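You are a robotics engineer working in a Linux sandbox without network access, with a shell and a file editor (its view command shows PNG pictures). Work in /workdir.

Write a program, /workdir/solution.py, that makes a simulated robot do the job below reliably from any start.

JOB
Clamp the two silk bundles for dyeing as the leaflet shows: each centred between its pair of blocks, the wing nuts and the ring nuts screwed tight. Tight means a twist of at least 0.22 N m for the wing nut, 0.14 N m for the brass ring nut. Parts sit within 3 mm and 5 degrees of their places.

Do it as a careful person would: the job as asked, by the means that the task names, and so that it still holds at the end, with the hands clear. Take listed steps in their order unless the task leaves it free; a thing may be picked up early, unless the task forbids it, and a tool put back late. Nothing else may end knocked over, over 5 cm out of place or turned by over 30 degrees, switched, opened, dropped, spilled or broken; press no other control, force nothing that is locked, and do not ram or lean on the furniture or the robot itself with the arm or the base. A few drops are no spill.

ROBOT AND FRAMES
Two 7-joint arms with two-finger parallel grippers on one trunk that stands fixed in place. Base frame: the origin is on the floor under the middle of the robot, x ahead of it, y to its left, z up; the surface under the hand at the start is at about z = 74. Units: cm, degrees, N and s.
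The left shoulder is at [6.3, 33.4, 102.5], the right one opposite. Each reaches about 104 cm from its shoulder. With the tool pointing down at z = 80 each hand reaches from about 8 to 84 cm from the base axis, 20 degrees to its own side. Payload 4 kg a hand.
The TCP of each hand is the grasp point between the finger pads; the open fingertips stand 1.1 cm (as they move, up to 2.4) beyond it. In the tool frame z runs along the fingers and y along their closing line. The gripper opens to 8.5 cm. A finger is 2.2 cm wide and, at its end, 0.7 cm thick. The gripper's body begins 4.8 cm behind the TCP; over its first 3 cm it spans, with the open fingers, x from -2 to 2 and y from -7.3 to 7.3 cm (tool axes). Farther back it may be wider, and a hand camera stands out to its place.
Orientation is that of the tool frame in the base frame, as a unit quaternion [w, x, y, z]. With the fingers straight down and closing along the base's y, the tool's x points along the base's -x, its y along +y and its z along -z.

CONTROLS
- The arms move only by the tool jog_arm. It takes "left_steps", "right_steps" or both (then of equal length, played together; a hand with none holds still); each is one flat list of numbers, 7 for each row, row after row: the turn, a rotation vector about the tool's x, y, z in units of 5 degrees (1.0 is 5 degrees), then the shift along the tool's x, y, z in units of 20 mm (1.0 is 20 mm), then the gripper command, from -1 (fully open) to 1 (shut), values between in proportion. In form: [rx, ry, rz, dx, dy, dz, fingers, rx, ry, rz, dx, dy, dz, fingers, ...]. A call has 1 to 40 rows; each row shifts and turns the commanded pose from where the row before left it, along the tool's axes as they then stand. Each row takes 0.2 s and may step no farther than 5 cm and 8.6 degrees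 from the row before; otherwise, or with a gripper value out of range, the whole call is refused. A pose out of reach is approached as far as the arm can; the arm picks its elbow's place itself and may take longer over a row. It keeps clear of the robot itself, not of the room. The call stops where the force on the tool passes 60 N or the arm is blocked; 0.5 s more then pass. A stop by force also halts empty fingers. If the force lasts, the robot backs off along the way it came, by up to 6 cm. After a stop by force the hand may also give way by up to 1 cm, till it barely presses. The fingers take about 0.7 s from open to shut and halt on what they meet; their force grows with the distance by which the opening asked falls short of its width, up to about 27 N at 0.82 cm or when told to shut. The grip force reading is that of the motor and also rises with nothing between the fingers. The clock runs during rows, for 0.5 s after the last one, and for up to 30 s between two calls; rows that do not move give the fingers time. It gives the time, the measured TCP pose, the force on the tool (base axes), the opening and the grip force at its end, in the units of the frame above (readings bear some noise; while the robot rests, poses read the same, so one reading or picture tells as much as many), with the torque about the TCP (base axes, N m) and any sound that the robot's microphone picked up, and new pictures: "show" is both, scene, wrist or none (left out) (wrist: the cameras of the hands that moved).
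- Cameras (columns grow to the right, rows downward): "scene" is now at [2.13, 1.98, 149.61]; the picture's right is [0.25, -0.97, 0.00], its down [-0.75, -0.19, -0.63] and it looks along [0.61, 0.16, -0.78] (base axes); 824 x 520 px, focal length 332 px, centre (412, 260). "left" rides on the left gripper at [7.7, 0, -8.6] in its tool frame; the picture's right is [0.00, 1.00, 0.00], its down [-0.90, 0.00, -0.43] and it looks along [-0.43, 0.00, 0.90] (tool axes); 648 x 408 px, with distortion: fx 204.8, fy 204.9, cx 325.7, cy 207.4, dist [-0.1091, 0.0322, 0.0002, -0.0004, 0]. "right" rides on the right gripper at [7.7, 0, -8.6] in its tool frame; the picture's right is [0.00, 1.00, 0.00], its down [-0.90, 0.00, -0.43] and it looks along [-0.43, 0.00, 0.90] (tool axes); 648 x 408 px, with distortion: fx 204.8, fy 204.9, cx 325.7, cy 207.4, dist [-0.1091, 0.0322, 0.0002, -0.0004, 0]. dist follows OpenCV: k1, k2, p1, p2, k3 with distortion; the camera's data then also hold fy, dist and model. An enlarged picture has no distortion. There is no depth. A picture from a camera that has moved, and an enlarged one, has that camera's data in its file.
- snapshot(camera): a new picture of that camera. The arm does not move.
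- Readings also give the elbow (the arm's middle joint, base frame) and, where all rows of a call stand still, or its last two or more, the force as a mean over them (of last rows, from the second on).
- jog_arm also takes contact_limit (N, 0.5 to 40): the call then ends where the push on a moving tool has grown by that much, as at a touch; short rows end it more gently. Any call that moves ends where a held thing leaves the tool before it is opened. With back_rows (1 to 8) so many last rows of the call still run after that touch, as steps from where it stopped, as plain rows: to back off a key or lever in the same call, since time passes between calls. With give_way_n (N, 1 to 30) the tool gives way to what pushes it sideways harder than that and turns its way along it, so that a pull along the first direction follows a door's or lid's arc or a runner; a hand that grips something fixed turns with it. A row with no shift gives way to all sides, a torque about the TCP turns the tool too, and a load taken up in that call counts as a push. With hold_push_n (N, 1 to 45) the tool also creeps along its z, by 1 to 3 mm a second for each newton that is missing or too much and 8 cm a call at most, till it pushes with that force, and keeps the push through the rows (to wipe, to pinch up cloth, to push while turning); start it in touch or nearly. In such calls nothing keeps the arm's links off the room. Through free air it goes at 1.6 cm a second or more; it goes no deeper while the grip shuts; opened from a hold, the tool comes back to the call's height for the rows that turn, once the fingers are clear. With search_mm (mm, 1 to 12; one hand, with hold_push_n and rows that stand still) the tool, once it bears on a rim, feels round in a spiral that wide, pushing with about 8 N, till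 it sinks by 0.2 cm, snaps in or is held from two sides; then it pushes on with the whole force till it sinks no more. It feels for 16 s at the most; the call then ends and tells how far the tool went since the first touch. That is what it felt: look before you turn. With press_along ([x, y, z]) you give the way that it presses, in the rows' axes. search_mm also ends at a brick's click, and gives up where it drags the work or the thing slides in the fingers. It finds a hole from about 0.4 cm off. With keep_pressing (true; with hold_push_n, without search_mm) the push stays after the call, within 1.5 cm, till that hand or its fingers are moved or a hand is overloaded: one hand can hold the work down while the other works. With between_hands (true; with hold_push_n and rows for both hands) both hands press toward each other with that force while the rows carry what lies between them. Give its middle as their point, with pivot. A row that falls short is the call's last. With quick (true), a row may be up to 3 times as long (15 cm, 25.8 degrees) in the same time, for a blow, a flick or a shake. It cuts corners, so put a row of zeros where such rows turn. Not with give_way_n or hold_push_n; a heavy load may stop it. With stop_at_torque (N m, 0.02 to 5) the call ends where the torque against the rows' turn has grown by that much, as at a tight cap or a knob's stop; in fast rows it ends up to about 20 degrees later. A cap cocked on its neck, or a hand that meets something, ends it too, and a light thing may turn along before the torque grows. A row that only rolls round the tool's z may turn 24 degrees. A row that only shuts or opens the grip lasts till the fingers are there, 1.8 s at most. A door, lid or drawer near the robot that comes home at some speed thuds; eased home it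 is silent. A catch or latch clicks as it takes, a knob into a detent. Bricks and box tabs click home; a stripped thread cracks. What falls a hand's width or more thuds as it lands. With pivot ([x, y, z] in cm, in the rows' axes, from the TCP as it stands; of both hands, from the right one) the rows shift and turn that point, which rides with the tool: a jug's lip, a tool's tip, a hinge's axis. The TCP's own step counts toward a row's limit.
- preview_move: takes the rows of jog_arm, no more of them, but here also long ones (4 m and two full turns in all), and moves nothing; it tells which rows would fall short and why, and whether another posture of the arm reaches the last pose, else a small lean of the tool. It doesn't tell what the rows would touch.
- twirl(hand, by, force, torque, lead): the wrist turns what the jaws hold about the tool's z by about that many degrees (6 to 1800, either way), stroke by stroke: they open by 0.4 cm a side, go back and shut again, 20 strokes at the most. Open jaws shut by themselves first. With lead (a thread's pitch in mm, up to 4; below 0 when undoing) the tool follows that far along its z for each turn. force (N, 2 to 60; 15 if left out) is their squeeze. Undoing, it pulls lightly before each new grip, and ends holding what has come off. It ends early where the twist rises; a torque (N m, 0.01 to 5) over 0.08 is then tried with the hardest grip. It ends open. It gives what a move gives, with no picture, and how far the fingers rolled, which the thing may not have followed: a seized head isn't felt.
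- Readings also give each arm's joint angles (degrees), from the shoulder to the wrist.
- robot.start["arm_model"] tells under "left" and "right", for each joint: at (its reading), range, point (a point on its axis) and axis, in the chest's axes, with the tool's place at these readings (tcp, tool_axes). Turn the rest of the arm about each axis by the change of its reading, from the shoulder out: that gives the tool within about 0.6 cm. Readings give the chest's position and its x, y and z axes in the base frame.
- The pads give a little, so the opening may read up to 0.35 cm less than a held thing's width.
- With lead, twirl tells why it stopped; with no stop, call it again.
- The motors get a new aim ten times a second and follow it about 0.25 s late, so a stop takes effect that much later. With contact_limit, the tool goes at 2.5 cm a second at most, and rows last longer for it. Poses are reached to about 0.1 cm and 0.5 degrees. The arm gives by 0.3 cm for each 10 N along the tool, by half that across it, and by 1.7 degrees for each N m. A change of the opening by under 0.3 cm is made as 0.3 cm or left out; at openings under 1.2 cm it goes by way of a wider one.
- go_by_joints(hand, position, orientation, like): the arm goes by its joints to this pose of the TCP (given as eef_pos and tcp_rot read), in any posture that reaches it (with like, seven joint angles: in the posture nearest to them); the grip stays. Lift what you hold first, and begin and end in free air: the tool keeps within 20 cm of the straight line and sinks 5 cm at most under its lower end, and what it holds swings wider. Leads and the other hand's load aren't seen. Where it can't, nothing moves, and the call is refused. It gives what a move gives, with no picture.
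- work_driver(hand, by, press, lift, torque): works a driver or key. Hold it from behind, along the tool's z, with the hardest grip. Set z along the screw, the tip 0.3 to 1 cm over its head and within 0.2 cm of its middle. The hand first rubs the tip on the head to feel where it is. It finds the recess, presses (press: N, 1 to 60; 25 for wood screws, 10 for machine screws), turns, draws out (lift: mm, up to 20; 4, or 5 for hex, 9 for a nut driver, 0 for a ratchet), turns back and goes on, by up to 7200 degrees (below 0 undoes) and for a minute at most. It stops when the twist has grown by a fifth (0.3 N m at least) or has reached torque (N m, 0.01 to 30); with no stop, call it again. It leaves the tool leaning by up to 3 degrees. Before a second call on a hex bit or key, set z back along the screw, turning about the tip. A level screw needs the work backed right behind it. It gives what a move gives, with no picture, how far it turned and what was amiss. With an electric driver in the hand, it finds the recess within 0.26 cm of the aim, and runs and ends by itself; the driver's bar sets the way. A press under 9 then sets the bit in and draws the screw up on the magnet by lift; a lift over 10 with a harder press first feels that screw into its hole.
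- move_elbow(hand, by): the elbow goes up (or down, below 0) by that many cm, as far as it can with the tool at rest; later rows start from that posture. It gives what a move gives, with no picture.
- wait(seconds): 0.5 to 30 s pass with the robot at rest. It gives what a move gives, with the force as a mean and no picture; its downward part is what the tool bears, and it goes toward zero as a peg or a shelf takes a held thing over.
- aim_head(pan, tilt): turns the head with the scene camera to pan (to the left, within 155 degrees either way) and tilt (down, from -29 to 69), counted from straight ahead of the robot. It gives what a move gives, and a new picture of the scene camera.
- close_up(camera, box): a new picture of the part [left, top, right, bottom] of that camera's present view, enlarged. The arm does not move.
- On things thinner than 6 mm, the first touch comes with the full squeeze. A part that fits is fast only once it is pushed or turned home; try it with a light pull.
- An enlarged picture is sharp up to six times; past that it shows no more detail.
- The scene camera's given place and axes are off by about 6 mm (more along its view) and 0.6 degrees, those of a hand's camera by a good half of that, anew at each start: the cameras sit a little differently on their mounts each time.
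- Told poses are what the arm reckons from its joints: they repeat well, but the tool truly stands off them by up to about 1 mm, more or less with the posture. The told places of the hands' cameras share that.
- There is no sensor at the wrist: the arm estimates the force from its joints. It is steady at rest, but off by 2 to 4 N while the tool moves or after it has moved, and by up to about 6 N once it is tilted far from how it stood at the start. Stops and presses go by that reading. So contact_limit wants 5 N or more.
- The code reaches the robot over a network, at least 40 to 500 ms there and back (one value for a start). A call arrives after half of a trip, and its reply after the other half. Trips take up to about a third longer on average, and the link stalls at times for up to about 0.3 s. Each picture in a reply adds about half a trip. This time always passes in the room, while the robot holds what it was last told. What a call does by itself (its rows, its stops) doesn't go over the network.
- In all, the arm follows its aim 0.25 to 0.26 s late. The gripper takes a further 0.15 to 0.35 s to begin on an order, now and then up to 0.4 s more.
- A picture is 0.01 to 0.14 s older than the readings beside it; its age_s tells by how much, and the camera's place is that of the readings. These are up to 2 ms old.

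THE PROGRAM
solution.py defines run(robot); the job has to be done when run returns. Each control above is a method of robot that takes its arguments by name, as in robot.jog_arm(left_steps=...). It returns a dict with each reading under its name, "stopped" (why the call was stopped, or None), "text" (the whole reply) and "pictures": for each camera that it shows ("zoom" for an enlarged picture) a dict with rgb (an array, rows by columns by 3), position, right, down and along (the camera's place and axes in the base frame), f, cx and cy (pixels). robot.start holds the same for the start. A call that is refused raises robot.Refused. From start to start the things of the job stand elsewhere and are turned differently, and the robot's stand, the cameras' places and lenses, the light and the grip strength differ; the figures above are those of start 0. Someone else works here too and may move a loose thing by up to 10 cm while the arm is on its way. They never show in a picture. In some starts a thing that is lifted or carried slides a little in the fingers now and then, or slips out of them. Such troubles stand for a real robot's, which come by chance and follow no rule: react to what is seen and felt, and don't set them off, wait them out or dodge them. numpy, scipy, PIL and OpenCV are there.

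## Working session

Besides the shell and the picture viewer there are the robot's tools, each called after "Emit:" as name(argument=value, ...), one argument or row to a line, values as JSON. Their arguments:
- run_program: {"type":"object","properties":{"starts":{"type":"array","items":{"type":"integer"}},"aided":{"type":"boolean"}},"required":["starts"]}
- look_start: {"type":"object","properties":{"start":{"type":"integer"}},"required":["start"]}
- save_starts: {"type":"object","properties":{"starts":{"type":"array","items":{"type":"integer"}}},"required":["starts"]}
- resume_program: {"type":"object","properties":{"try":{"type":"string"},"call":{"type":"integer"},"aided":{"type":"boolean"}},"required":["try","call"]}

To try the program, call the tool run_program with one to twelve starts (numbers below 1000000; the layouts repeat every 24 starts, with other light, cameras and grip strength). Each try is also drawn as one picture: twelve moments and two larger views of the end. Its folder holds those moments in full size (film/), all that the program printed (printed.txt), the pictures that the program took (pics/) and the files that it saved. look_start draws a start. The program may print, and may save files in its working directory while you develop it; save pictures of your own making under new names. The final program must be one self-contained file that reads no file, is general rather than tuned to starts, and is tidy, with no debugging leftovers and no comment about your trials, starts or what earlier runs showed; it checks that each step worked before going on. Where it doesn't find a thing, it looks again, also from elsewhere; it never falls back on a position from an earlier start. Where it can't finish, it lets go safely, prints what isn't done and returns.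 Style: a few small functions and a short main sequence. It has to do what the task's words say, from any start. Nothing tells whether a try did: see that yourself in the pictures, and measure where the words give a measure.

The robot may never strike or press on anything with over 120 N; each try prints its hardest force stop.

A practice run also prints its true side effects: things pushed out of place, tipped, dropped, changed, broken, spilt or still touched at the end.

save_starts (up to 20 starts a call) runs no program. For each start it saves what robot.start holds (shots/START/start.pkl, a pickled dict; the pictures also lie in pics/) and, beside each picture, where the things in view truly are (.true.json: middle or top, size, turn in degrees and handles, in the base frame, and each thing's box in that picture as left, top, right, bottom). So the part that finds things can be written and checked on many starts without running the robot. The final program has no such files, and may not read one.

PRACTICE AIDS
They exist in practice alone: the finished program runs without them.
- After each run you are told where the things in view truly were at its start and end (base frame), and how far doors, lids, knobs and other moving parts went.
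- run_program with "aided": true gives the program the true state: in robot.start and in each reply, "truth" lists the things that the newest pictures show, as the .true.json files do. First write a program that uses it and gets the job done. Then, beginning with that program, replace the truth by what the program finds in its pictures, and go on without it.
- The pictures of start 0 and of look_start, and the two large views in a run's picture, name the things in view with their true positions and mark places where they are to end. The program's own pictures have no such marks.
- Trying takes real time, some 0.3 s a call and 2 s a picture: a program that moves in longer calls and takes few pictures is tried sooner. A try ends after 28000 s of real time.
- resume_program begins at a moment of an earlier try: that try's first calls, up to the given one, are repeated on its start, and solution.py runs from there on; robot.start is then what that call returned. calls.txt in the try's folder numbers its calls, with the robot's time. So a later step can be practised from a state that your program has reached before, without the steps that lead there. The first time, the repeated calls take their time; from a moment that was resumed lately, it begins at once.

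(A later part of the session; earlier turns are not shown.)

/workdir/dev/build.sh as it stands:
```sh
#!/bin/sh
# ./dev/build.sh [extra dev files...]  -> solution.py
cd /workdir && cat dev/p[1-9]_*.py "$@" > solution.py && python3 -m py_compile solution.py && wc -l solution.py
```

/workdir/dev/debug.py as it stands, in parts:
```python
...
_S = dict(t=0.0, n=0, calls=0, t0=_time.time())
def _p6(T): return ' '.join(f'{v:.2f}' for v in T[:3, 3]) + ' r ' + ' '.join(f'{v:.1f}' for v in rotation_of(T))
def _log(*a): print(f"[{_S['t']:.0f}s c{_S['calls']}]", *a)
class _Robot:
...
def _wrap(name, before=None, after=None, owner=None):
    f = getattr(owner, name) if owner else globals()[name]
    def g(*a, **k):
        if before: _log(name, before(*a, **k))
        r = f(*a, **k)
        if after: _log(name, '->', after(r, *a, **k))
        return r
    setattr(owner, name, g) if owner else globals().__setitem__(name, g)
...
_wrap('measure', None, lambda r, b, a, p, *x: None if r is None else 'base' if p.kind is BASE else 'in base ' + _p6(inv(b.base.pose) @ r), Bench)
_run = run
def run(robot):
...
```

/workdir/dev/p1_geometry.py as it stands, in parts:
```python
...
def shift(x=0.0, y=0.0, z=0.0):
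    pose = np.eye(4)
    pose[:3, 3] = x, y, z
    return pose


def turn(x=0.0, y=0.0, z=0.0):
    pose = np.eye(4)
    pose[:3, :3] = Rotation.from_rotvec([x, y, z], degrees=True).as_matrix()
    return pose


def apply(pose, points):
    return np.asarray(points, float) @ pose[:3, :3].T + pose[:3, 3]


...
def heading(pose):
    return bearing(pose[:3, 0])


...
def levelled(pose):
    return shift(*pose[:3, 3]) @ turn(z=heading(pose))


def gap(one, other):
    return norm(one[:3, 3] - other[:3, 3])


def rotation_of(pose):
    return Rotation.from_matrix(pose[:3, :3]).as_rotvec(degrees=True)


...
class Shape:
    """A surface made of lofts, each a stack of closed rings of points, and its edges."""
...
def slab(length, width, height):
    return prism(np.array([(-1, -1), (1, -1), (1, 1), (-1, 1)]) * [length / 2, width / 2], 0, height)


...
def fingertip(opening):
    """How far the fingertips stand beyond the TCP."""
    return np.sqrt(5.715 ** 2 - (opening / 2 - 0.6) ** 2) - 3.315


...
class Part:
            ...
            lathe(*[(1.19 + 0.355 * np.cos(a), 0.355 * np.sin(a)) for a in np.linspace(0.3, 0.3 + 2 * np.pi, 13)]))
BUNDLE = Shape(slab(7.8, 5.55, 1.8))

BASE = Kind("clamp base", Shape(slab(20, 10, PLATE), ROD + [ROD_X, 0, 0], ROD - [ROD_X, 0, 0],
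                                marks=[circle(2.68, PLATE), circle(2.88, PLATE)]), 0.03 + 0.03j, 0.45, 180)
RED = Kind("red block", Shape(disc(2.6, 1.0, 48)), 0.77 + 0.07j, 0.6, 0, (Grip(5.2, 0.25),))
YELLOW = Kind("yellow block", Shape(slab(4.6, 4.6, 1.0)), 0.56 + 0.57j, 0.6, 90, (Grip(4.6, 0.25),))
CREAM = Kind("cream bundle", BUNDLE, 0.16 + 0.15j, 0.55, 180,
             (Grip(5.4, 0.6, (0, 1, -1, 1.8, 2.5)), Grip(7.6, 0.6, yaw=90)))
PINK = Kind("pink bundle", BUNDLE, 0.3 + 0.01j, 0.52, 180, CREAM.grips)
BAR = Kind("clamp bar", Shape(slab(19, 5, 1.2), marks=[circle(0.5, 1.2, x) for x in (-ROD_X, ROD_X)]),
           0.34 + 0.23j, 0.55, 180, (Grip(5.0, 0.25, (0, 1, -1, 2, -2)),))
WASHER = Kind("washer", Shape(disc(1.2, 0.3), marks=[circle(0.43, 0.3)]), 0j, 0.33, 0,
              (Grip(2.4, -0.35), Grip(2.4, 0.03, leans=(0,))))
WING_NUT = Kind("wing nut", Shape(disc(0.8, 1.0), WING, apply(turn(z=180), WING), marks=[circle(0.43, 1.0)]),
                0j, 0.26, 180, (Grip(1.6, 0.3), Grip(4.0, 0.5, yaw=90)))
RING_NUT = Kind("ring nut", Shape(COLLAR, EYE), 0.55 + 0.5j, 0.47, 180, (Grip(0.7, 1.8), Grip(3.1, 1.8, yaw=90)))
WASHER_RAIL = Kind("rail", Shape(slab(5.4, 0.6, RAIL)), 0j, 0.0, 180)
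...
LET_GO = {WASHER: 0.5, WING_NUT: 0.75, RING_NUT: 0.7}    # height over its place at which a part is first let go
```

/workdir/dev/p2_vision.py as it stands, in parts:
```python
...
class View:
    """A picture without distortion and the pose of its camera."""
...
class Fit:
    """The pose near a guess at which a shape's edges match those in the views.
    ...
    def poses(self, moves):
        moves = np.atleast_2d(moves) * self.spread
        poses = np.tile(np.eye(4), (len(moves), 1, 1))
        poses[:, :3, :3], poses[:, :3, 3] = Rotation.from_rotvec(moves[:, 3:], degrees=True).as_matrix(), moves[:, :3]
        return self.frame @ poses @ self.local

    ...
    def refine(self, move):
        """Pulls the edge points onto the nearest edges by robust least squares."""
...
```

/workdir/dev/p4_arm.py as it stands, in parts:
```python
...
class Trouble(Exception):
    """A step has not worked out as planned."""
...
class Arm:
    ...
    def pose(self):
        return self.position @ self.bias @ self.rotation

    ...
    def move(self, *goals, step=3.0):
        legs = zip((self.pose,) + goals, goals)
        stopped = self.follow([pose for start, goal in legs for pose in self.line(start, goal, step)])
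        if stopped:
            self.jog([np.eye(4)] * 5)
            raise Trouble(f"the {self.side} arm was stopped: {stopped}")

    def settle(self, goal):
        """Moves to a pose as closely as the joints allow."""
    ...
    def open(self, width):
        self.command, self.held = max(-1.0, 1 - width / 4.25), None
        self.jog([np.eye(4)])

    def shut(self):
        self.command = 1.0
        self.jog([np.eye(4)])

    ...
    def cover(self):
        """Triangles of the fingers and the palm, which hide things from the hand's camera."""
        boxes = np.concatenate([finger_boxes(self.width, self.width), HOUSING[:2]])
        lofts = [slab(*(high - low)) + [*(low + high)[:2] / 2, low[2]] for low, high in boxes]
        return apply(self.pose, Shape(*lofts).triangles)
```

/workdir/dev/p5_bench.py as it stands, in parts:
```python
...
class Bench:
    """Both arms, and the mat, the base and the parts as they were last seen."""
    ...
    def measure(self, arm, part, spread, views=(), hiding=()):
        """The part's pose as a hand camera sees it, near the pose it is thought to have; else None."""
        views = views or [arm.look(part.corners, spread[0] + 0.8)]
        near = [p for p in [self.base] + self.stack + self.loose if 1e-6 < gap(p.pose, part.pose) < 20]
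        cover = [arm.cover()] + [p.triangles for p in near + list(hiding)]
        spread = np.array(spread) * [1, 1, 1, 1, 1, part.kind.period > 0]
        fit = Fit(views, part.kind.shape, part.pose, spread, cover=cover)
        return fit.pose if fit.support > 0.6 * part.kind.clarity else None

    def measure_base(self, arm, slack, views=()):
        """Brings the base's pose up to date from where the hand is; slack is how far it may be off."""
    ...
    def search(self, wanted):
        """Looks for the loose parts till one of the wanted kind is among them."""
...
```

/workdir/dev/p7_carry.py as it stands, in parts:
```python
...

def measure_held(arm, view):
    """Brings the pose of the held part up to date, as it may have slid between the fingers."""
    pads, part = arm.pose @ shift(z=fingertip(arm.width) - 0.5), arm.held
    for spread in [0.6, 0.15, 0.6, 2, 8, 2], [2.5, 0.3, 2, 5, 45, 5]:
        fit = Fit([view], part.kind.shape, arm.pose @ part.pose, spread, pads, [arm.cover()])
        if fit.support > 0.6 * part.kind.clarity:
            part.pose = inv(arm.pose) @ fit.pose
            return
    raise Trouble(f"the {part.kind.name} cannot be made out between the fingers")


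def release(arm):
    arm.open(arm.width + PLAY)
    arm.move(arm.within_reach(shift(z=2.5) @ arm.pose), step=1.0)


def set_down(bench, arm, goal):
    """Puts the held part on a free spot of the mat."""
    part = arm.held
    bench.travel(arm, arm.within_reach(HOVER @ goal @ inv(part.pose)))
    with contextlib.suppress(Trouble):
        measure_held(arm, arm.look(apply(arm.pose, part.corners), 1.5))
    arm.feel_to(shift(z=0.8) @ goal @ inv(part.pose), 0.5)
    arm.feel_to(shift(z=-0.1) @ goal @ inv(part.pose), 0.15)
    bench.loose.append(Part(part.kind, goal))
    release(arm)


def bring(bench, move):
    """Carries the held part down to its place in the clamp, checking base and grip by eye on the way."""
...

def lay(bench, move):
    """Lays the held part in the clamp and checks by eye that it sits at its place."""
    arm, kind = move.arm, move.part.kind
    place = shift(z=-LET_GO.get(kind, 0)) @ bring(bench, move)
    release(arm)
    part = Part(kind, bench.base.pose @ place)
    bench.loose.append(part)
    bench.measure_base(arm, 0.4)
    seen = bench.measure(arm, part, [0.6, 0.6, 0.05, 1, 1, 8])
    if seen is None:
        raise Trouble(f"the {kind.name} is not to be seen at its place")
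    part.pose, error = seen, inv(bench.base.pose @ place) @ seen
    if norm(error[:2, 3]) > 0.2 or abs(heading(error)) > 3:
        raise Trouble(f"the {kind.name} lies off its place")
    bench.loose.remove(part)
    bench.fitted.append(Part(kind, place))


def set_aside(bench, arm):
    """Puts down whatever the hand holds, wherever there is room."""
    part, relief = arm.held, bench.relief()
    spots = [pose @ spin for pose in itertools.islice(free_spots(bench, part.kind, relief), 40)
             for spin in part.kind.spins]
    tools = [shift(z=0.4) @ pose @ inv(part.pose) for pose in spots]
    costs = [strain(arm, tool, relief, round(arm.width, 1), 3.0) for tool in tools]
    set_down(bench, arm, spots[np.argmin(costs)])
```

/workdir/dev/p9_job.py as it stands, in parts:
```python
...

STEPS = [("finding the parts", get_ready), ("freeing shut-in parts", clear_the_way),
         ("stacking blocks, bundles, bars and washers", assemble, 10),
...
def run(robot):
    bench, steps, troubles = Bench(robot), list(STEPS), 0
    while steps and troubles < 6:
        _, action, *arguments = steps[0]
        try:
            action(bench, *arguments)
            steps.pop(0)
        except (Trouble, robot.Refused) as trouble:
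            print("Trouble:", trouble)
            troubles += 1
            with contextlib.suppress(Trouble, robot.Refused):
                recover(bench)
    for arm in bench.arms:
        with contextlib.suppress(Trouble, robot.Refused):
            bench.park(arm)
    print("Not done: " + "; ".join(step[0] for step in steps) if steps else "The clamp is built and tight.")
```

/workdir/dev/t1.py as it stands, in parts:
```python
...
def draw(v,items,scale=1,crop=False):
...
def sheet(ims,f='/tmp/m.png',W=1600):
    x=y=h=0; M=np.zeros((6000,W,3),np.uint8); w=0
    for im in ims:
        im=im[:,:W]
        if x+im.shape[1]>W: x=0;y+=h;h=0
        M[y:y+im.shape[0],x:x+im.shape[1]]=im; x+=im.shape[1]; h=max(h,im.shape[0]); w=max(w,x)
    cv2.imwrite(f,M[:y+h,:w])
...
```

View /tmp/m.png

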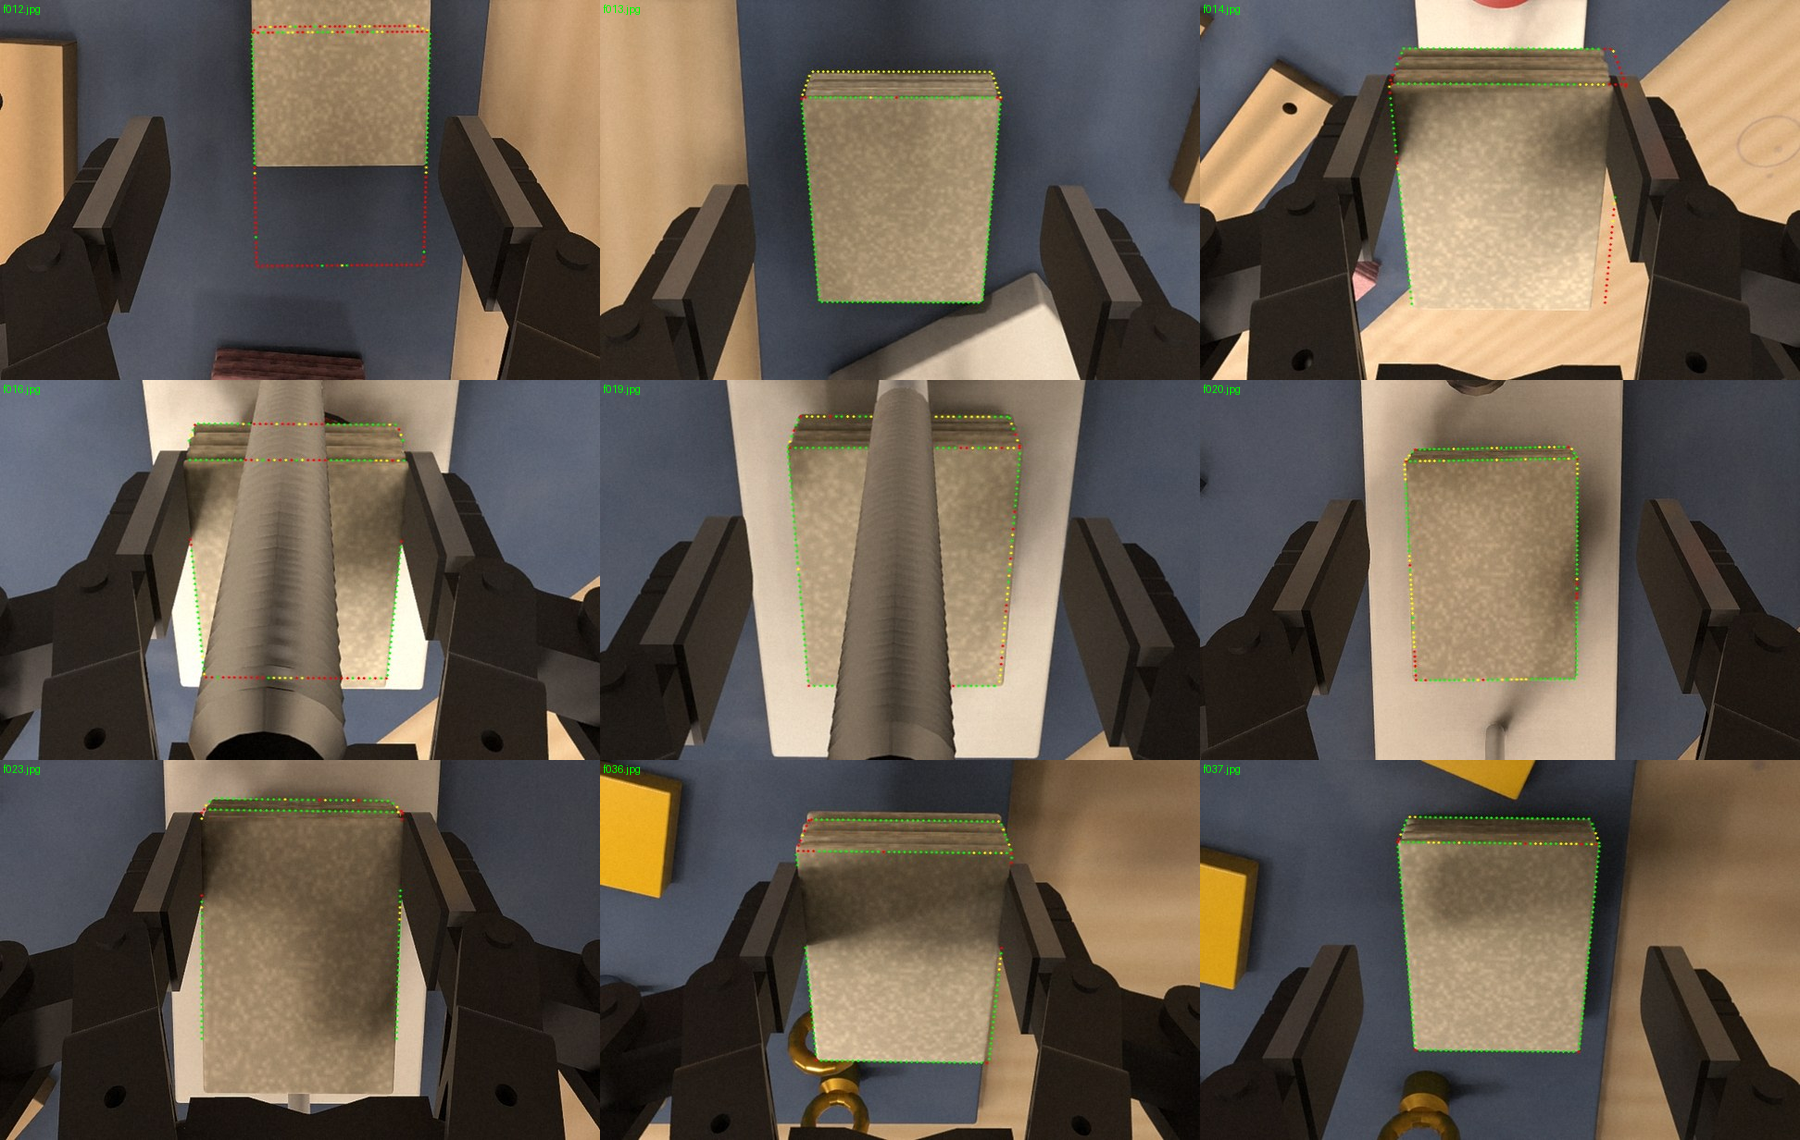

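```bash
cd /workdir; cat > dev/t8.py <<'EOF'
exec(open('/workdir/dev/t1.py').read().split("if __name__=='__main__'")[0])
def load(run,n):
    d=pickle.load(open(f'/workdir/runs/{run}/f{n:03d}.pkl','rb')); vs=[]
    for j,f,c,p in d['views']:
        v=View.__new__(View); v.rgb=cv2.imdecode(j,1); v.f,v.centre,v.pose=f,c,p; v.size=np.array(v.rgb.shape[1::-1]); vs.append(v)
    d['views']=vs; return d
def tune(make,p,Fs,steps=(.1,.05,.02)):
    def score(p,keep=False):
        sh=make(**p); tot=[]
        for F in Fs:
            G=Fit.__new__(Fit); G.views,G.shape,G.cover,G.spread,G.frame=F.views,sh,F.cover,F.spread,F.frame; G.local=F.local
            s,m=G.refine(getattr(F,'m',None) if hasattr(F,'m') else F.m0); tot.append(s)
            if keep: F.pose=G.poses(m)[0]; F.shape=sh; F.m=m; F.support=s
        return np.mean(tot)
    for F in Fs:
        T=inv(F.frame)@F.pose@inv(F.local); F.m0=np.r_[T[:3,3],rotation_of(T)]/np.maximum(F.spread,1e-9)*(F.spread>0)
    best=score(p,True); print(best)
    for st in steps:
        for it in range(2):
            for k in p:
                for s in (1,-1):
                    while True:
                        q=dict(p); q[k]+=s*st; sc=score(q)
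                        if sc>best: p,best=q,sc
                        else: break
            best=score(p,True)
    print({k:round(v,3) for k,v in p.items()},best)
    return p
if __name__=='__main__':
    mk=lambda L,W,H:Shape(slab(L,W,H))
    for ns,z in ([13],74.86),([37],74.86),([38],74.86),([19],77.67),([34],77.67),([20],77.67):
        Fs=[]
        for n in ns:
            d=load('014_start113',n); g=levelled(d['pose']); g[2,3]=z
            Fs.append(Fit(d['views'],mk(8,5.7,1.8),g,[.6,.6,0,0,0,3],cover=d['cover']))
        tune(mk,dict(L=8,W=5.7,H=1.8),Fs); print([F.pose[:3,3] for F in Fs])
EOF
python3 dev/t8.py; grep -n "bundle" runs/014_start100/printed.txt | cut -c1-200; ls runs/014_start113 | grep -v '^f0'
```

```text
0.583224104450437
{'L': 7.87, 'W': 5.7, 'H': 1.8} 0.6942888790126308
[array([56.25 , 13.975, 74.86 ])]
0.5215305444383532
{'L': 7.86, 'W': 5.7, 'H': 1.82} 0.6412338861546225
[array([ 68.548, -28.385,  74.86 ])]
0.5093510846581907
{'L': 7.88, 'W': 5.7, 'H': 1.8} 0.6285685652562153
[array([ 68.535, -28.391,  74.86 ])]
0.3905646779912005
{'L': 7.73, 'W': 5.7, 'H': 1.8} 0.4474309509317931
[array([64.175, -0.907, 77.67 ])]
0.36894176680946644
{'L': 7.88, 'W': 5.7, 'H': 1.75} 0.44704026538060226
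[array([63.563, -0.242, 77.67 ])]
0.3477358727807945
{'L': 7.78, 'W': 5.7, 'H': 1.82} 0.4175912423235418
[array([64.376, -0.655, 77.67 ])]
22:[86s c48] take cream bundle left at [57.49 24.34 74.75] grasp [-2.5  0.   2.6] lean 0 roll -74>-63  real 92
23:[101s c54]   fit12 bundle s=0.64 at [57.47 24.   75.17] y93.0 t1.2 d -0.02 -0.34 0.42 r -1.2 -0.1 0.0
26:[116s c66]   fit13 bundle s=0.49 at [64.55  6.87 92.23] y90.5 t2.4 d -0.40 0.05 0.70 r -0.6 -2.5 -0.5
29:[123s c70]   fit15 bundle s=0.41 at [64.6   6.72 79.34] y89.4 t1.2 d -0.12 -0.04 0.19 r 0.5 0.9 0.4
34:[129s c78]   fit18 bundle s=0.31 at [64.54  6.41 77.65] y89.7 t0.1 d 0.10 -0.26 0.00 r 0.3 -0.1 -0.4
36:Trouble: the cream bundle is not to be seen at its place
37:[133s c80] take cream bundle left at [64.45  6.68 77.65] grasp [-2.5  0.   2.6] lean 0 roll -63>-63  real 137
38:[138s c84]   fit19 bundle s=0.42 at [64.45  6.12 78.03] y89.7 t0.6 d 0.00 -0.56 0.38 r -0.3 0.3 -0.3
41:[138s c84] take cream bundle left at [64.45  6.12 78.03] grasp [-2.36  0.    2.84] lean 18 roll -71>-72  real 145
42:[148s c88]   fit20 bundle s=0.44 at [64.49  6.14 78.02] y89.4 t2.6 d 0.04 0.03 -0.01 r -2.5 -0.5 -0.3
45:[161s c100]   fit21 bundle s=0.44 at [64.41  7.05 91.97] y90.1 t2.5 d -0.58 0.00 0.64 r -0.1 2.1 -0.0
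48:[168s c104]   fit23 bundle s=0.47 at [64.45  6.71 79.54] y90.2 t2.0 d -0.01 0.01 0.14 r 0.0 -2.0 0.1
53:[176s c114]   fit26 bundle s=0.30 at [64.57  6.48 77.7 ] y90.0 t0.3 d 0.14 -0.25 0.03 r -0.1 -0.2 -0.1
55:Trouble: the cream bundle is not to be seen at its place
56:[181s c116] take cream bundle left at [64.43  6.73 77.66] grasp [-2.5  0.   2.6] lean 0 roll -63>-63  real 184
57:[186s c120]   fit27 bundle s=0.45 at [64.51  6.38 78.04] y90.1 t0.5 d 0.08 -0.35 0.38 r 0.6 -0.3 0.1
60:[199s c130]   fit28 bundle s=0.43 at [64.58  6.97 92.42] y90.1 t3.0 d -0.14 -0.15 0.54 r 0.1 -3.4 -0.3
63:[206s c134]   fit30 bundle s=0.36 at [64.42  6.88 78.87] y90.0 t7.0 d -0.45 0.16 0.39 r 0.4 6.9 0.2
68:[216s c146]   fit33 bundle s=0.37 at [64.5   6.08 77.77] y90.4 t0.5 d 0.03 -0.60 0.07 r -0.2 -0.0 0.4
70:Trouble: the cream bundle lies off its place
71:[220s c148] take cream bundle left at [64.5   6.08 77.77] grasp [-2.36  0.    2.84] lean 18 roll -71>-72  real 226
72:[228s c152]   fit34 bundle s=0.41 at [64.47  6.03 78.02] y90.2 t2.9 d -0.03 -0.05 0.25 r -2.4 -0.4 -0.2
75:[243s c166]   fit35 bundle s=0.48 at [64.51  6.99 92.01] y90.2 t0.3 d -0.53 0.00 0.77 r 0.0 0.0 -0.1
78:[251s c170]   fit37 bundle s=0.48 at [64.42  6.76 79.61] y89.7 t0.1 d -0.01 0.00 0.03 r -0.1 -0.3 -0.0
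83:[258s c178]   fit40 bundle s=0.33 at [64.61  6.49 77.75] y89.8 t1.4 d 0.15 -0.26 0.06 r 1.5 0.2 -0.2
85:Trouble: the cream bundle lies off its place
86:[262s c180] take cream bundle left at [64.61  6.49 77.75] grasp [-2.5  0.   2.6] lean 0 roll -63>-63  real 273
87:[270s c184]   fit41 bundle s=0.46 at [64.59  6.31 77.97] y89.5 t1.7 d -0.02 -0.18 0.22 r -3.0 -0.4 -0.3
90:[286s c200]   fit42 bundle s=0.43 at [64.44  7.37 91.98] y90.8 t0.5 d -0.57 0.01 0.77 r -0.1 0.2 -0.6
93:[294s c204]   fit44 bundle s=0.42 at [64.48  6.76 79.51] y90.0 t2.0 d -0.02 -0.01 0.14 r -0.2 -2.0 -0.1
98:[302s c215]   fit47 bundle s=0.34 at [64.54  6.51 77.59] y89.5 t0.2 d 0.07 -0.23 0.01 r 0.3 -0.0 -0.5
100:Trouble: the cream bundle lies off its place
101:[306s c217] take cream bundle left at [64.54  6.51 77.59] grasp [-2.5  0.   2.6] lean 0 roll -64>-63  real 329
102:[314s c221]   fit48 bundle s=0.43 at [64.45  6.24 78.01] y89.5 t0.5 d -0.08 -0.27 0.42 r -0.7 0.4 -0.0
105:[327s c233]   fit49 bundle s=0.42 at [64.51  7.12 92.25] y90.2 t2.3 d -0.39 -0.06 0.71 r 0.2 -2.4 -0.1
108:[334s c237]   fit51 bundle s=0.42 at [64.36  6.7  79.25] y90.3 t1.1 d -0.13 0.06 0.21 r -0.2 0.8 -0.2
113:[342s c247]   fit54 bundle s=0.35 at [64.62  6.46 77.57] y89.9 t0.4 d 0.15 -0.22 0.01 r 0.5 -0.2 -0.2
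115:Trouble: the cream bundle lies off its place
116:Not done: stacking blocks, bundles, bars and washers; putting on the first wing nut; fitting the second wing nut; tightening the first wing nut; fitting the first ring nut; fitting the second ring
calls.txt
film
film.png
pics
printed.txt
solution.py
```

```bash
cd /workdir; cat > /tmp/a.py <<'EOF'
exec(open('/workdir/dev/t8.py').read().split("\nif __name__=='__main__':")[0])
mk=lambda L,W,H:Shape(slab(L,W,H))
ims=[]
for run,n,dz in ('014_start113',14,-.34),('014_start113',36,-.23),('014_start113',39,-.36),('014_start100',13,-.35),('014_start100',21,-.35),('014_start113',50,0):
    d=load(run,n); g=shift(z=dz)@d['guess']
    F=Fit(d['views'],mk(7.87,5.35,1.8),g,[.7,.3,0,0,0,2],d['frame'],cover=d['cover'])
    tune(mk,dict(L=7.87,W=5.35,H=1.8),[F]); print((inv(g)@F.pose)[:3,3])
    ims.append(draw(F.views[0],[(F.shape,F.pose,F.cover)],1.6,True))
sheet(ims)
EOF
python3 /tmp/a.py
```

```text
0.395019614047311
{'L': 7.82, 'W': 5.15, 'H': 1.82} 0.4586510175798793
[-0.291  0.02  -0.   ]
0.3643050654556512
{'L': 7.79, 'W': 5.33, 'H': 1.8} 0.448015261146606
[-0.088 -0.038  0.   ]
0.38218095831625787
{'L': 7.72, 'W': 5.13, 'H': 1.8} 0.4471496576489089
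[-0.265  0.029 -0.   ]
0.3857262460839803
{'L': 7.85, 'W': 5.27, 'H': 1.8} 0.46857310117417256
[ 0.232 -0.001 -0.   ]
0.39814955557405396
{'L': 8.46, 'W': 5.3, 'H': 1.9} 0.45491592218052596
[ 0.576 -0.004 -0.187]
0.45594454379477706
{'L': 7.74, 'W': 5.35, 'H': 1.8} 0.4568378801161005
[0.134 0.038 0.031]
```

View /tmp/m.png

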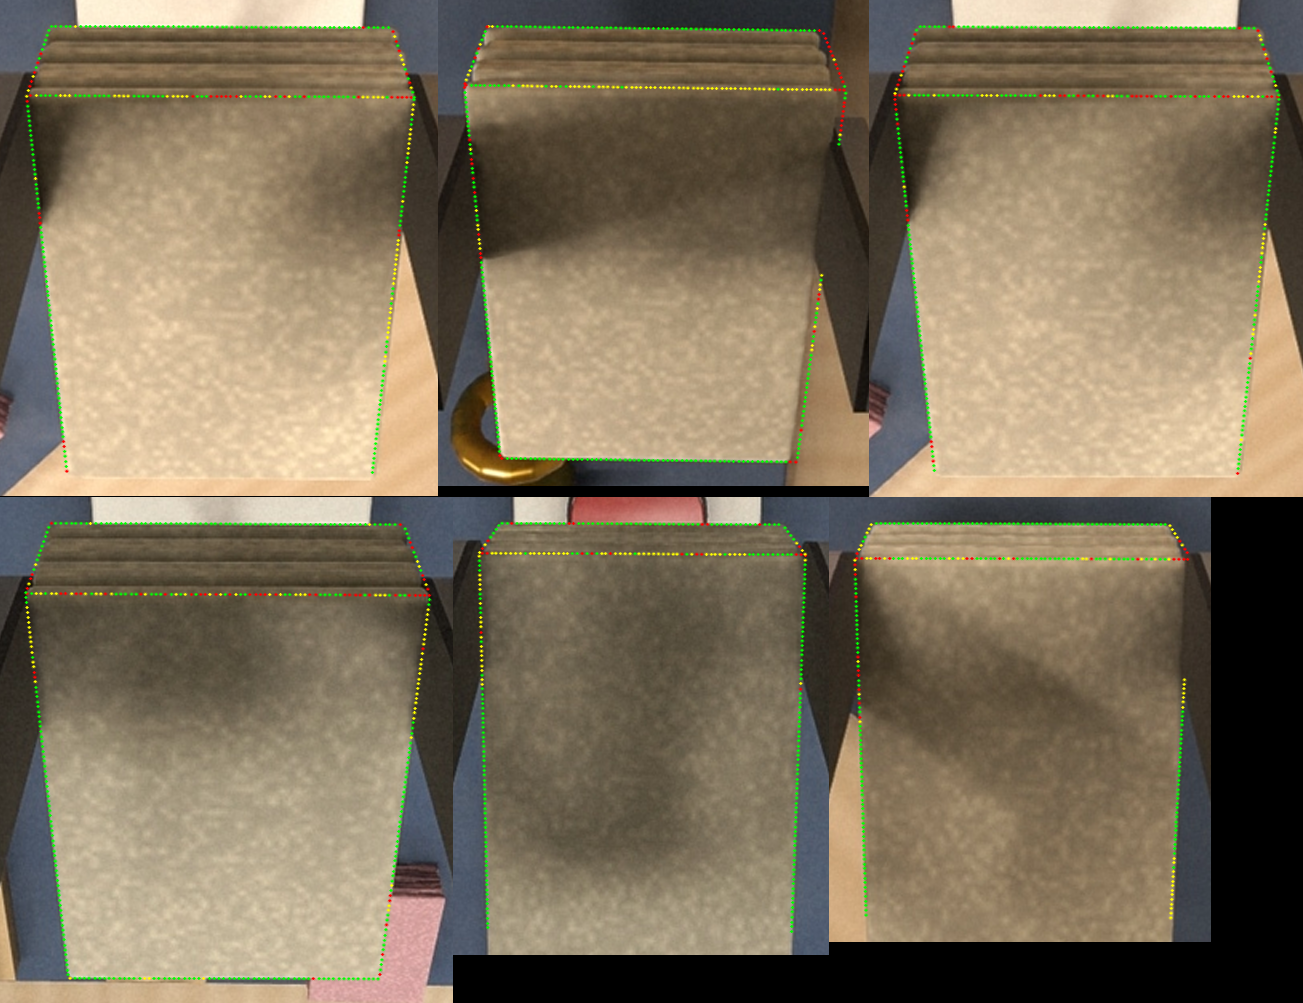

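```bash
cd /workdir; python3 - <<'EOF'
import re
def sub(f,a,b):
    s=open('dev/'+f).read(); assert s.count(a)==1,(f,a,s.count(a)); open('dev/'+f,'w').write(s.replace(a,b))
open('dev/sub.py','w').write('''def sub(f,a,b):
    import glob
    f=glob.glob('/workdir/dev/'+f+'*.py')[0]; s=open(f).read(); assert s.count(a)==1,(f,a,s.count(a)); open(f,'w').write(s.replace(a,b))
def redef(f,name,new):
    import glob,re
    f=glob.glob('/workdir/dev/'+f+'*.py')[0]; s=open(f).read()
    m=re.search(r'^( *)(def|class) '+name+r'\\b.*\\n(?:(?:\\1 .*|)\\n)*',s,re.M); assert m,name
    body=m.group(0); tail=body[len(body.rstrip('\\n')):]
    open(f,'w').write(s[:m.start()]+(new.strip('\\n')+tail if new else '')+s[m.end():])
''')
exec(open('dev/sub.py').read())
sub('p1','BUNDLE = Shape(slab(7.8, 5.55, 1.8))','BUNDLE, SQUASH = Shape(slab(7.87, 5.7, 1.8)), 0.91    # a grip narrows the silk')
redef('p7','measure_held','''
def measure_held(bench, arm, view):
    """Brings the pose of the held part up to date; a slide is believed only if it fits clearly better."""
    part, tool = arm.held, arm.pose
    pads = shift(*apply(tool, [0, 0, fingertip(arm.width) - 0.5])) @ turn(z=heading(tool))
    guess = tool @ np.diag([1, SQUASH if part.kind.shape is BUNDLE else 1, 1, 1]) @ part.pose
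    spreads = [0.4, 0.15, 0.25 * (part.kind in LET_GO), 0, 0, 2], [0.8, 0.15, 0.8, 2, 10, 2], [2.5, 0.3, 2, 5, 45, 5]
    fits = [Fit([view], part.kind.shape, guess, spread, pads, [arm.cover(), bench.base.triangles])
            for spread in spreads]
    fit = fits[np.argmax([fit.support / doubt for fit, doubt in zip(fits, (1, 1.2, 1.3))])]
    if fit.support < 0.5 * part.kind.clarity:
        raise Trouble(f"the {part.kind.name} cannot be made out between the fingers")
    part.pose = inv(tool) @ fit.pose @ inv(guess) @ tool @ part.pose
''')
sub('p7','measure_held(arm, arm.look','measure_held(bench, arm, arm.look')
sub('p7','        measure_held(arm, view)','        measure_held(bench, arm, view)')
redef('p7','lay','''
def lay(bench, move):
    """Lays the held part in the clamp, checks by eye where it sits and shifts it if it is off."""
    arm, kind = move.arm, move.part.kind
    place = shift(z=-LET_GO.get(kind, 0)) @ bring(bench, move)
    part = Part(kind, bench.base.pose @ place)
    bench.loose.append(part)
    for tolerance in 0.13, 0.16, 0.2:
        release(arm)
        bench.measure_base(arm, 0.4)
        part.pose = goal = bench.base.pose @ place
        seen = bench.measure(arm, part, [0.8, 0.8, 0, 0, 0, 8])
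        if seen is None:
            raise Trouble(f"the {kind.name} is not to be seen at its place")
        if kind in (BAR, WASHER) or gap(seen, goal) < tolerance and abs(heading(inv(goal) @ seen)) < 2.5:
            bench.loose.remove(part)
            bench.fitted.append(Part(kind, place))
            return
        arm.settle(seen @ move.grasp)
        arm.shut()
        arm.move(shift(z=0.3) @ arm.pose)
        arm.settle(shift(z=0.3) @ goal @ move.grasp)
        arm.move(goal @ move.grasp, step=0.2)
    raise Trouble(f"the {kind.name} does not stay at its place")
''')
sub('p5','fit.support > 0.6 * part.kind.clarity','fit.support > 0.55 * part.kind.clarity')
sub('p9','troubles < 6','troubles < TROUBLES')
sub('p9','STEPS = [','TROUBLES = 25    # so many setbacks are put right before the job is given up\nSTEPS = [')
s=open('dev/debug.py').read()
s=s.replace('''def _log(*a): print(f"[{_S['t']:.0f}s c{_S['calls']}]", *a)''','''_print = print
def _log(*a):
    with open('log.txt', 'a') as f: _print(f"[{_S['t']:.0f}s c{_S['calls']}]", *a, file=f)
def print(*a): _log('###', *a); _print(f"[{_S['t']:.0f}s]", str(a[-1])[:70])''')
s=s[:s.index('_run = run')]+'''_KINDS = {k.name: k for k in (BASE, RED, YELLOW, CREAM, PINK, BAR, WASHER, WING_NUT, RING_NUT, WASHER_RAIL)}
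def _dump(b):
    pk = lambda L: [(p.kind.name, p.pose.tolist()) for p in L]
    d = dict(head=b.head_correction.tolist(), mat=b.mat.tolist(), base=b.base.pose.tolist(), loose=pk(b.loose), rails=pk(b.rails), fitted=pk(b.fitted), step=_S.get('step'),
             arms=[(a.bias.tolist(), a.correction.tolist(), float(a.command), a.parked) for a in b.arms])
    open(f"state_{_S['calls']}.txt", 'w').write(repr(d)); return f'STATE n={len(b.fitted)}'
_wrap('plan', lambda b, *a: _dump(b))
_wrap('tighten', lambda b, *a: _dump(b))
_binit = Bench.__init__
def _bi(b, robot):
    _binit(b, robot); _S['bench'] = b
    if _RESUME:
        d = _RESUME; up = lambda L: [Part(_KINDS[k], np.array(p)) for k, p in L]
        b.head_correction, b.mat, b.base = np.array(d['head']), np.array(d['mat']), Part(BASE, np.array(d['base']))
        b.loose, b.rails, b.fitted = up(d['loose']), up(d['rails']), up(d['fitted'])
        for a, (bias, c, cmd, parked) in zip(b.arms, d['arms']): a.bias, a.correction, a.command, a.parked = np.array(bias), np.array(c), cmd, parked
Bench.__init__ = _bi
def _stepper(i, f):
    def g(*a): _S['step'] = i; return f(*a)
    return g
STEPS = [(s[0], _stepper(i, s[1]), *s[2:]) for i, s in enumerate(STEPS)]
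_RESUME, _LAST, _AFTER = None, 99, None
_run = run
def run(robot):
    global STEPS
    STEPS = STEPS[_RESUME['step'] if _RESUME else 0:_LAST]
    _run(_Robot(robot))
    if _AFTER: _AFTER(_S['bench'])
    print(f"END real {round(_time.time() - _S['t0'])}")
'''
open('dev/debug.py','w').write(s)
EOF
cat > dev/o1.py <<'EOF'
TROUBLES = 5
_LAST = 3
EOF
dev/build.sh dev/debug.py dev/o1.py; cat dev/t7.py
```

```text
1354 solution.py
exec(''.join(open('/workdir/dev/'+f).read() for f in ('p1_geometry.py','p2_vision.py','p3_search.py','p4_arm.py','p5_bench.py','p6_plan.py')))
import pickle,time,glob,json,sys,types
np.set_printoptions(precision=2, suppress=True, linewidth=200)
KINDS={'red':RED,'yellow':YELLOW,'cream':CREAM,'pink':PINK,'clamp bar':BAR,'steel':WASHER,'wing':WING_NUT,'brass':RING_NUT,'clamp base':BASE}
def fake(S):
    r=pickle.load(open(f'/workdir/shots/{S}/start.pkl','rb')); parts=[]
    for f in glob.glob(f'/workdir/shots/{S}/pics/*.true.json'):
        T=json.load(open(f)); T=T if isinstance(T,list) else T[[k for k in T if isinstance(T[k],list)][0]]
        for t in T:
            for n,k in KINDS.items():
                if t['name'].startswith(n):
                    p=Part(k,shift(*t['centre'][:2],74.87+.8*(k is WASHER))@turn(z=t['yaw']))
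                    if not any(gap(p.pose,q.pose)<.3 for q in parts): parts.append(p)
    b=Bench(types.SimpleNamespace(start=r)); b.base=[p for p in parts if p.kind is BASE][0]; b.loose=[p for p in parts if p.kind is not BASE]
    bx,by={7:(64.5,16.5),17:(64.5,1.5)}.get(S,b.base.pose[:2,3]); b.mat=shift(bx+2.5,by,74.87)
    b.loose=[p for p in b.loose if p.kind is not WASHER]+[Part(WASHER,shift(bx+13,by+y,75.67)) for y in(4,-4)]
    b.rails=[Part(WASHER_RAIL,shift(bx+13,by+y,74.87)) for y in(4,-4)]
    return b
def desc(m):
    t=m.part.pose@m.grasp; lean=np.degrees(np.arcsin(t[2,0])); c=apply(inv(m.grasp),[0,0,m.grip.tips])
    return f'{m.arm.side[0].upper()}{lean:.0f}'+(f'o{-c[0]:.1f}' if abs(c[0])>.7 else '')+('*' if m.grip is not m.part.kind.grips[0] else '')+f'({m.cost:.0f})'
def play(b):
    out=[]
    for kind,place in LEAFLET:
        goal=b.base.pose@shift(z=LET_GO.get(kind,0))@place; ps=[p for p in b.loose if p.kind is kind]; tag=kind.name.replace('clamp ','')[:2]
        if not ps: out.append(tag+':?'); b.fitted.append(Part(kind,place)); continue
        try:
            d=''
            for i in range(4):
                m=plan(b,ps,goal); m.cost=plan_move(b,m.part,m.goal,m.final,b.relief(m.part))[0]; d+=desc(m); m.part.pose=m.goal
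                if m.final: break
            out.append(tag+':'+d)
        except Trouble: out.append(tag+':FAIL'); b.loose.remove(ps[0]); b.fitted.append(Part(kind,place)); continue
        b.loose.remove(m.part); b.fitted.append(Part(kind,place))
    return out
if __name__=='__main__':
  for S in range(24):
    t=time.time(); print(S,*[o for o in play(fake(S)) if not __import__('re').fullmatch(r'..:[^(]*\([0-5]\)',o)],f'{time.time()-t:.0f}s',flush=True)
```

Emit:
run_program(
  starts=[100,113,125],
)

```text
start 100: the program ran to its end; ended at 545 s after 357 calls; force stops 0; side effects: none; picture: runs/015_start100/film.png
truly, at the start (base frame, cm): clamp base middle [64.5, 6.5, 82.7], turned -90.0 degrees; red round block middle [77.5, -11.0, 75.4], turned 90.0 degrees; red round block middle [69.7, -19.3, 75.4], turned -148.0 degrees; cream silk bundle middle [57.5, 24.0, 75.8], turned 93.0 degrees; clamp bar middle [77.5, 29.0, 75.5], turned 90.0 degrees; yellow square block middle [77.5, -21.0, 75.4], turned 90.0 degrees; yellow square block middle [68.0, -11.0, 75.4], turned 90.0 degrees; pink silk bundle middle [57.5, 35.2, 75.8], turned 88.0 degrees; clamp bar middle [68.0, 29.0, 75.5], turned 90.0 degrees; steel washer middle [77.5, 10.5, 75.8], turned 90.0 degrees; steel washer middle [77.5, 2.5, 75.8], turned 90.0 degrees; wing nut middle [62.1, -11.9, 75.8], turned 137.0 degrees; brass ring nut middle [61.9, -19.6, 77.0], turned -164.0 degrees; wing nut middle [55.5, -10.5, 75.8], turned 90.0 degrees; brass ring nut middle [55.5, -20.5, 77.0], turned 90.0 degrees; blue work board middle [67.0, 6.5, 74.8], turned -90.0 degrees
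truly, at the end (base frame, cm): clamp base middle [64.5, 6.6, 82.7], turned -90.0 degrees; red round block middle [64.4, 6.4, 77.2], turned 121.0 degrees; red round block middle [64.5, 6.4, 80.0], turned -121.0 degrees; cream silk bundle middle [64.4, 6.4, 78.6], turned 90.0 degrees; clamp bar middle [64.5, 6.6, 86.0], turned 90.0 degrees; yellow square block middle [64.5, 6.5, 82.2], turned 180.0 degrees; yellow square block middle [64.6, 6.4, 84.9], turned -180.0 degrees; pink silk bundle middle [64.6, 6.6, 83.5], turned -90.0 degrees; clamp bar middle [64.6, 6.6, 81.1], turned 90.0 degrees; steel washer middle [64.4, -1.0, 86.8], turned 90.0 degrees; steel washer middle [64.5, 14.1, 86.8], turned 12.0 degrees; wing nut middle [62.1, -11.9, 75.8], turned 137.0 degrees; brass ring nut middle [61.9, -19.6, 77.0], turned -164.0 degrees; wing nut middle [55.5, -10.5, 75.8], turned 90.0 degrees; brass ring nut middle [55.5, -20.5, 77.0], turned 90.0 degrees; blue tie-dyed t-shirt middle [67.2, -50.4, 77.2], its own corners (two of the hem, then the upper outer ends) [[75.1, -49.9, 74.1], [67.9, -50.8, 74.1], [62.3, -40.6, 74.1], [72.7, -58.1, 74.1]], the middle of its top edge [58.8, -48.2, 74.5], 20% lying open
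[178s] the red block is not where it was
[545s] The clamp is built and tight.
[545s] END real 568

start 113: the program ran to its end; ended at 532 s after 299 calls; force stops 0; side effects: none; picture: runs/015_start113/film.png
truly, at the start (base frame, cm): clamp base middle [64.0, -0.5, 82.7], turned 129.0 degrees; red round block middle [77.5, -16.0, 75.4], turned 90.0 degrees; red round block middle [68.0, -26.0, 75.4], turned 90.0 degrees; cream silk bundle middle [57.5, 19.0, 75.8], turned 93.0 degrees; clamp bar middle [77.5, 24.0, 75.5], turned 90.0 degrees; yellow square block middle [76.5, -27.7, 75.4], turned 66.0 degrees; yellow square block middle [69.5, -17.8, 75.4], turned 163.0 degrees; pink silk bundle middle [57.5, 30.2, 75.8], turned 88.0 degrees; clamp bar middle [68.0, 24.0, 75.5], turned 90.0 degrees; steel washer middle [77.5, 5.5, 75.8], turned 90.0 degrees; steel washer middle [77.5, -2.5, 75.8], turned 90.0 degrees; wing nut middle [61.0, -15.5, 75.8], turned 90.0 degrees; brass ring nut middle [61.0, -25.5, 77.0], turned 90.0 degrees; wing nut middle [55.5, -15.5, 75.8], turned 90.0 degrees; brass ring nut middle [55.5, -25.5, 77.0], turned 90.0 degrees; blue work board middle [67.0, 1.5, 74.8], turned -90.0 degrees
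truly, at the end (base frame, cm): clamp base middle [64.0, -0.5, 82.7], turned 129.0 degrees; red round block middle [64.0, -0.4, 80.0], turned 39.0 degrees; red round block middle [63.9, -0.4, 77.2], turned 69.0 degrees; cream silk bundle middle [63.9, -0.4, 78.6], turned 129.0 degrees; clamp bar middle [64.0, -0.4, 86.0], turned 129.0 degrees; yellow square block middle [64.0, -0.5, 84.9], turned 39.0 degrees; yellow square block middle [64.0, -0.6, 82.2], turned 129.0 degrees; pink silk bundle middle [63.9, -0.4, 83.5], turned 129.0 degrees; clamp bar middle [63.9, -0.4, 81.1], turned 129.0 degrees; steel washer middle [68.7, -6.3, 86.8], turned 55.0 degrees; steel washer middle [77.5, -2.5, 75.8], turned 90.0 degrees; wing nut middle [61.0, -15.5, 75.8], turned 90.0 degrees; brass ring nut middle [61.0, -25.5, 77.0], turned 90.0 degrees; wing nut middle [55.5, -15.5, 75.8], turned 90.0 degrees; brass ring nut middle [55.5, -25.5, 77.0], turned 90.0 degrees; blue tie-dyed t-shirt middle [67.2, -55.4, 77.2], its own corners (two of the hem, then the upper outer ends) [[75.1, -54.9, 74.1], [67.9, -55.8, 74.1], [62.3, -45.6, 74.1], [72.7, -63.1, 74.1]], the middle of its top edge [58.8, -53.2, 74.5], 20% lying open
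[493s] neither hand can get at the washer
[500s] neither hand can get at the washer
[507s] neither hand can get at the washer
[512s] neither hand can get at the washer
[518s] neither hand can get at the washer
[532s] Not done: stacking blocks, bundles, bars and washers
[532s] END real 525

start 125: the program ran to its end; ended at 560 s after 340 calls; force stops 0; side effects: none; picture: runs/015_start125/film.png
truly, at the start (base frame, cm): clamp base middle [64.5, -3.5, 82.7], turned -90.0 degrees; red round block middle [77.5, -21.0, 75.4], turned 90.0 degrees; red round block middle [69.5, -31.8, 75.4], turned 102.0 degrees; cream silk bundle middle [57.5, 14.0, 75.8], turned 93.0 degrees; clamp bar middle [84.4, 25.5, 75.4], turned -167.0 degrees; yellow square block middle [77.2, -29.4, 75.4], turned -134.0 degrees; yellow square block middle [68.0, -21.0, 75.4], turned 90.0 degrees; pink silk bundle middle [57.5, 25.2, 75.8], turned 88.0 degrees; clamp bar middle [68.0, 19.0, 75.5], turned 90.0 degrees; steel washer middle [77.5, 0.5, 75.8], turned 90.0 degrees; steel washer middle [77.5, -7.5, 75.8], turned 90.0 degrees; wing nut middle [61.0, -20.5, 75.8], turned 90.0 degrees; brass ring nut middle [61.0, -30.5, 77.0], turned 90.0 degrees; wing nut middle [55.5, -20.5, 75.8], turned 90.0 degrees; brass ring nut middle [55.5, -30.5, 77.0], turned 90.0 degrees; blue work board middle [67.0, -3.5, 74.8], turned -90.0 degrees
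truly, at the end (base frame, cm): clamp base middle [64.5, -3.4, 82.7], turned -90.0 degrees; red round block middle [64.5, -3.5, 80.0], turned 90.0 degrees; red round block middle [64.5, -3.5, 77.2], turned 131.0 degrees; cream silk bundle middle [64.6, -3.4, 78.6], turned 90.0 degrees; clamp bar middle [64.6, -3.5, 86.0], turned 90.0 degrees; yellow square block middle [64.5, -3.5, 84.9], turned -90.0 degrees; yellow square block middle [64.5, -3.5, 82.2], turned 90.0 degrees; pink silk bundle middle [64.5, -3.4, 83.5], turned 90.0 degrees; clamp bar middle [64.5, -3.4, 81.1], turned 90.0 degrees; steel washer middle [64.5, 4.1, 86.8], turned 60.0 degrees; steel washer middle [64.5, -11.0, 86.8], turned 106.0 degrees; wing nut middle [61.0, -20.5, 75.8], turned 90.0 degrees; brass ring nut middle [61.0, -30.5, 77.0], turned 90.0 degrees; wing nut middle [55.5, -20.5, 75.8], turned 90.0 degrees; brass ring nut middle [55.5, -30.5, 77.0], turned 90.0 degrees; blue tie-dyed t-shirt middle [67.2, -60.4, 77.2], its own corners (two of the hem, then the upper outer ends) [[75.1, -59.9, 74.1], [67.9, -60.8, 74.1], [62.3, -50.6, 74.1], [72.7, -68.1, 74.1]], the middle of its top edge [58.8, -58.2, 74.5], 20% lying open
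[560s] The clamp is built and tight.
[560s] END real 552
```

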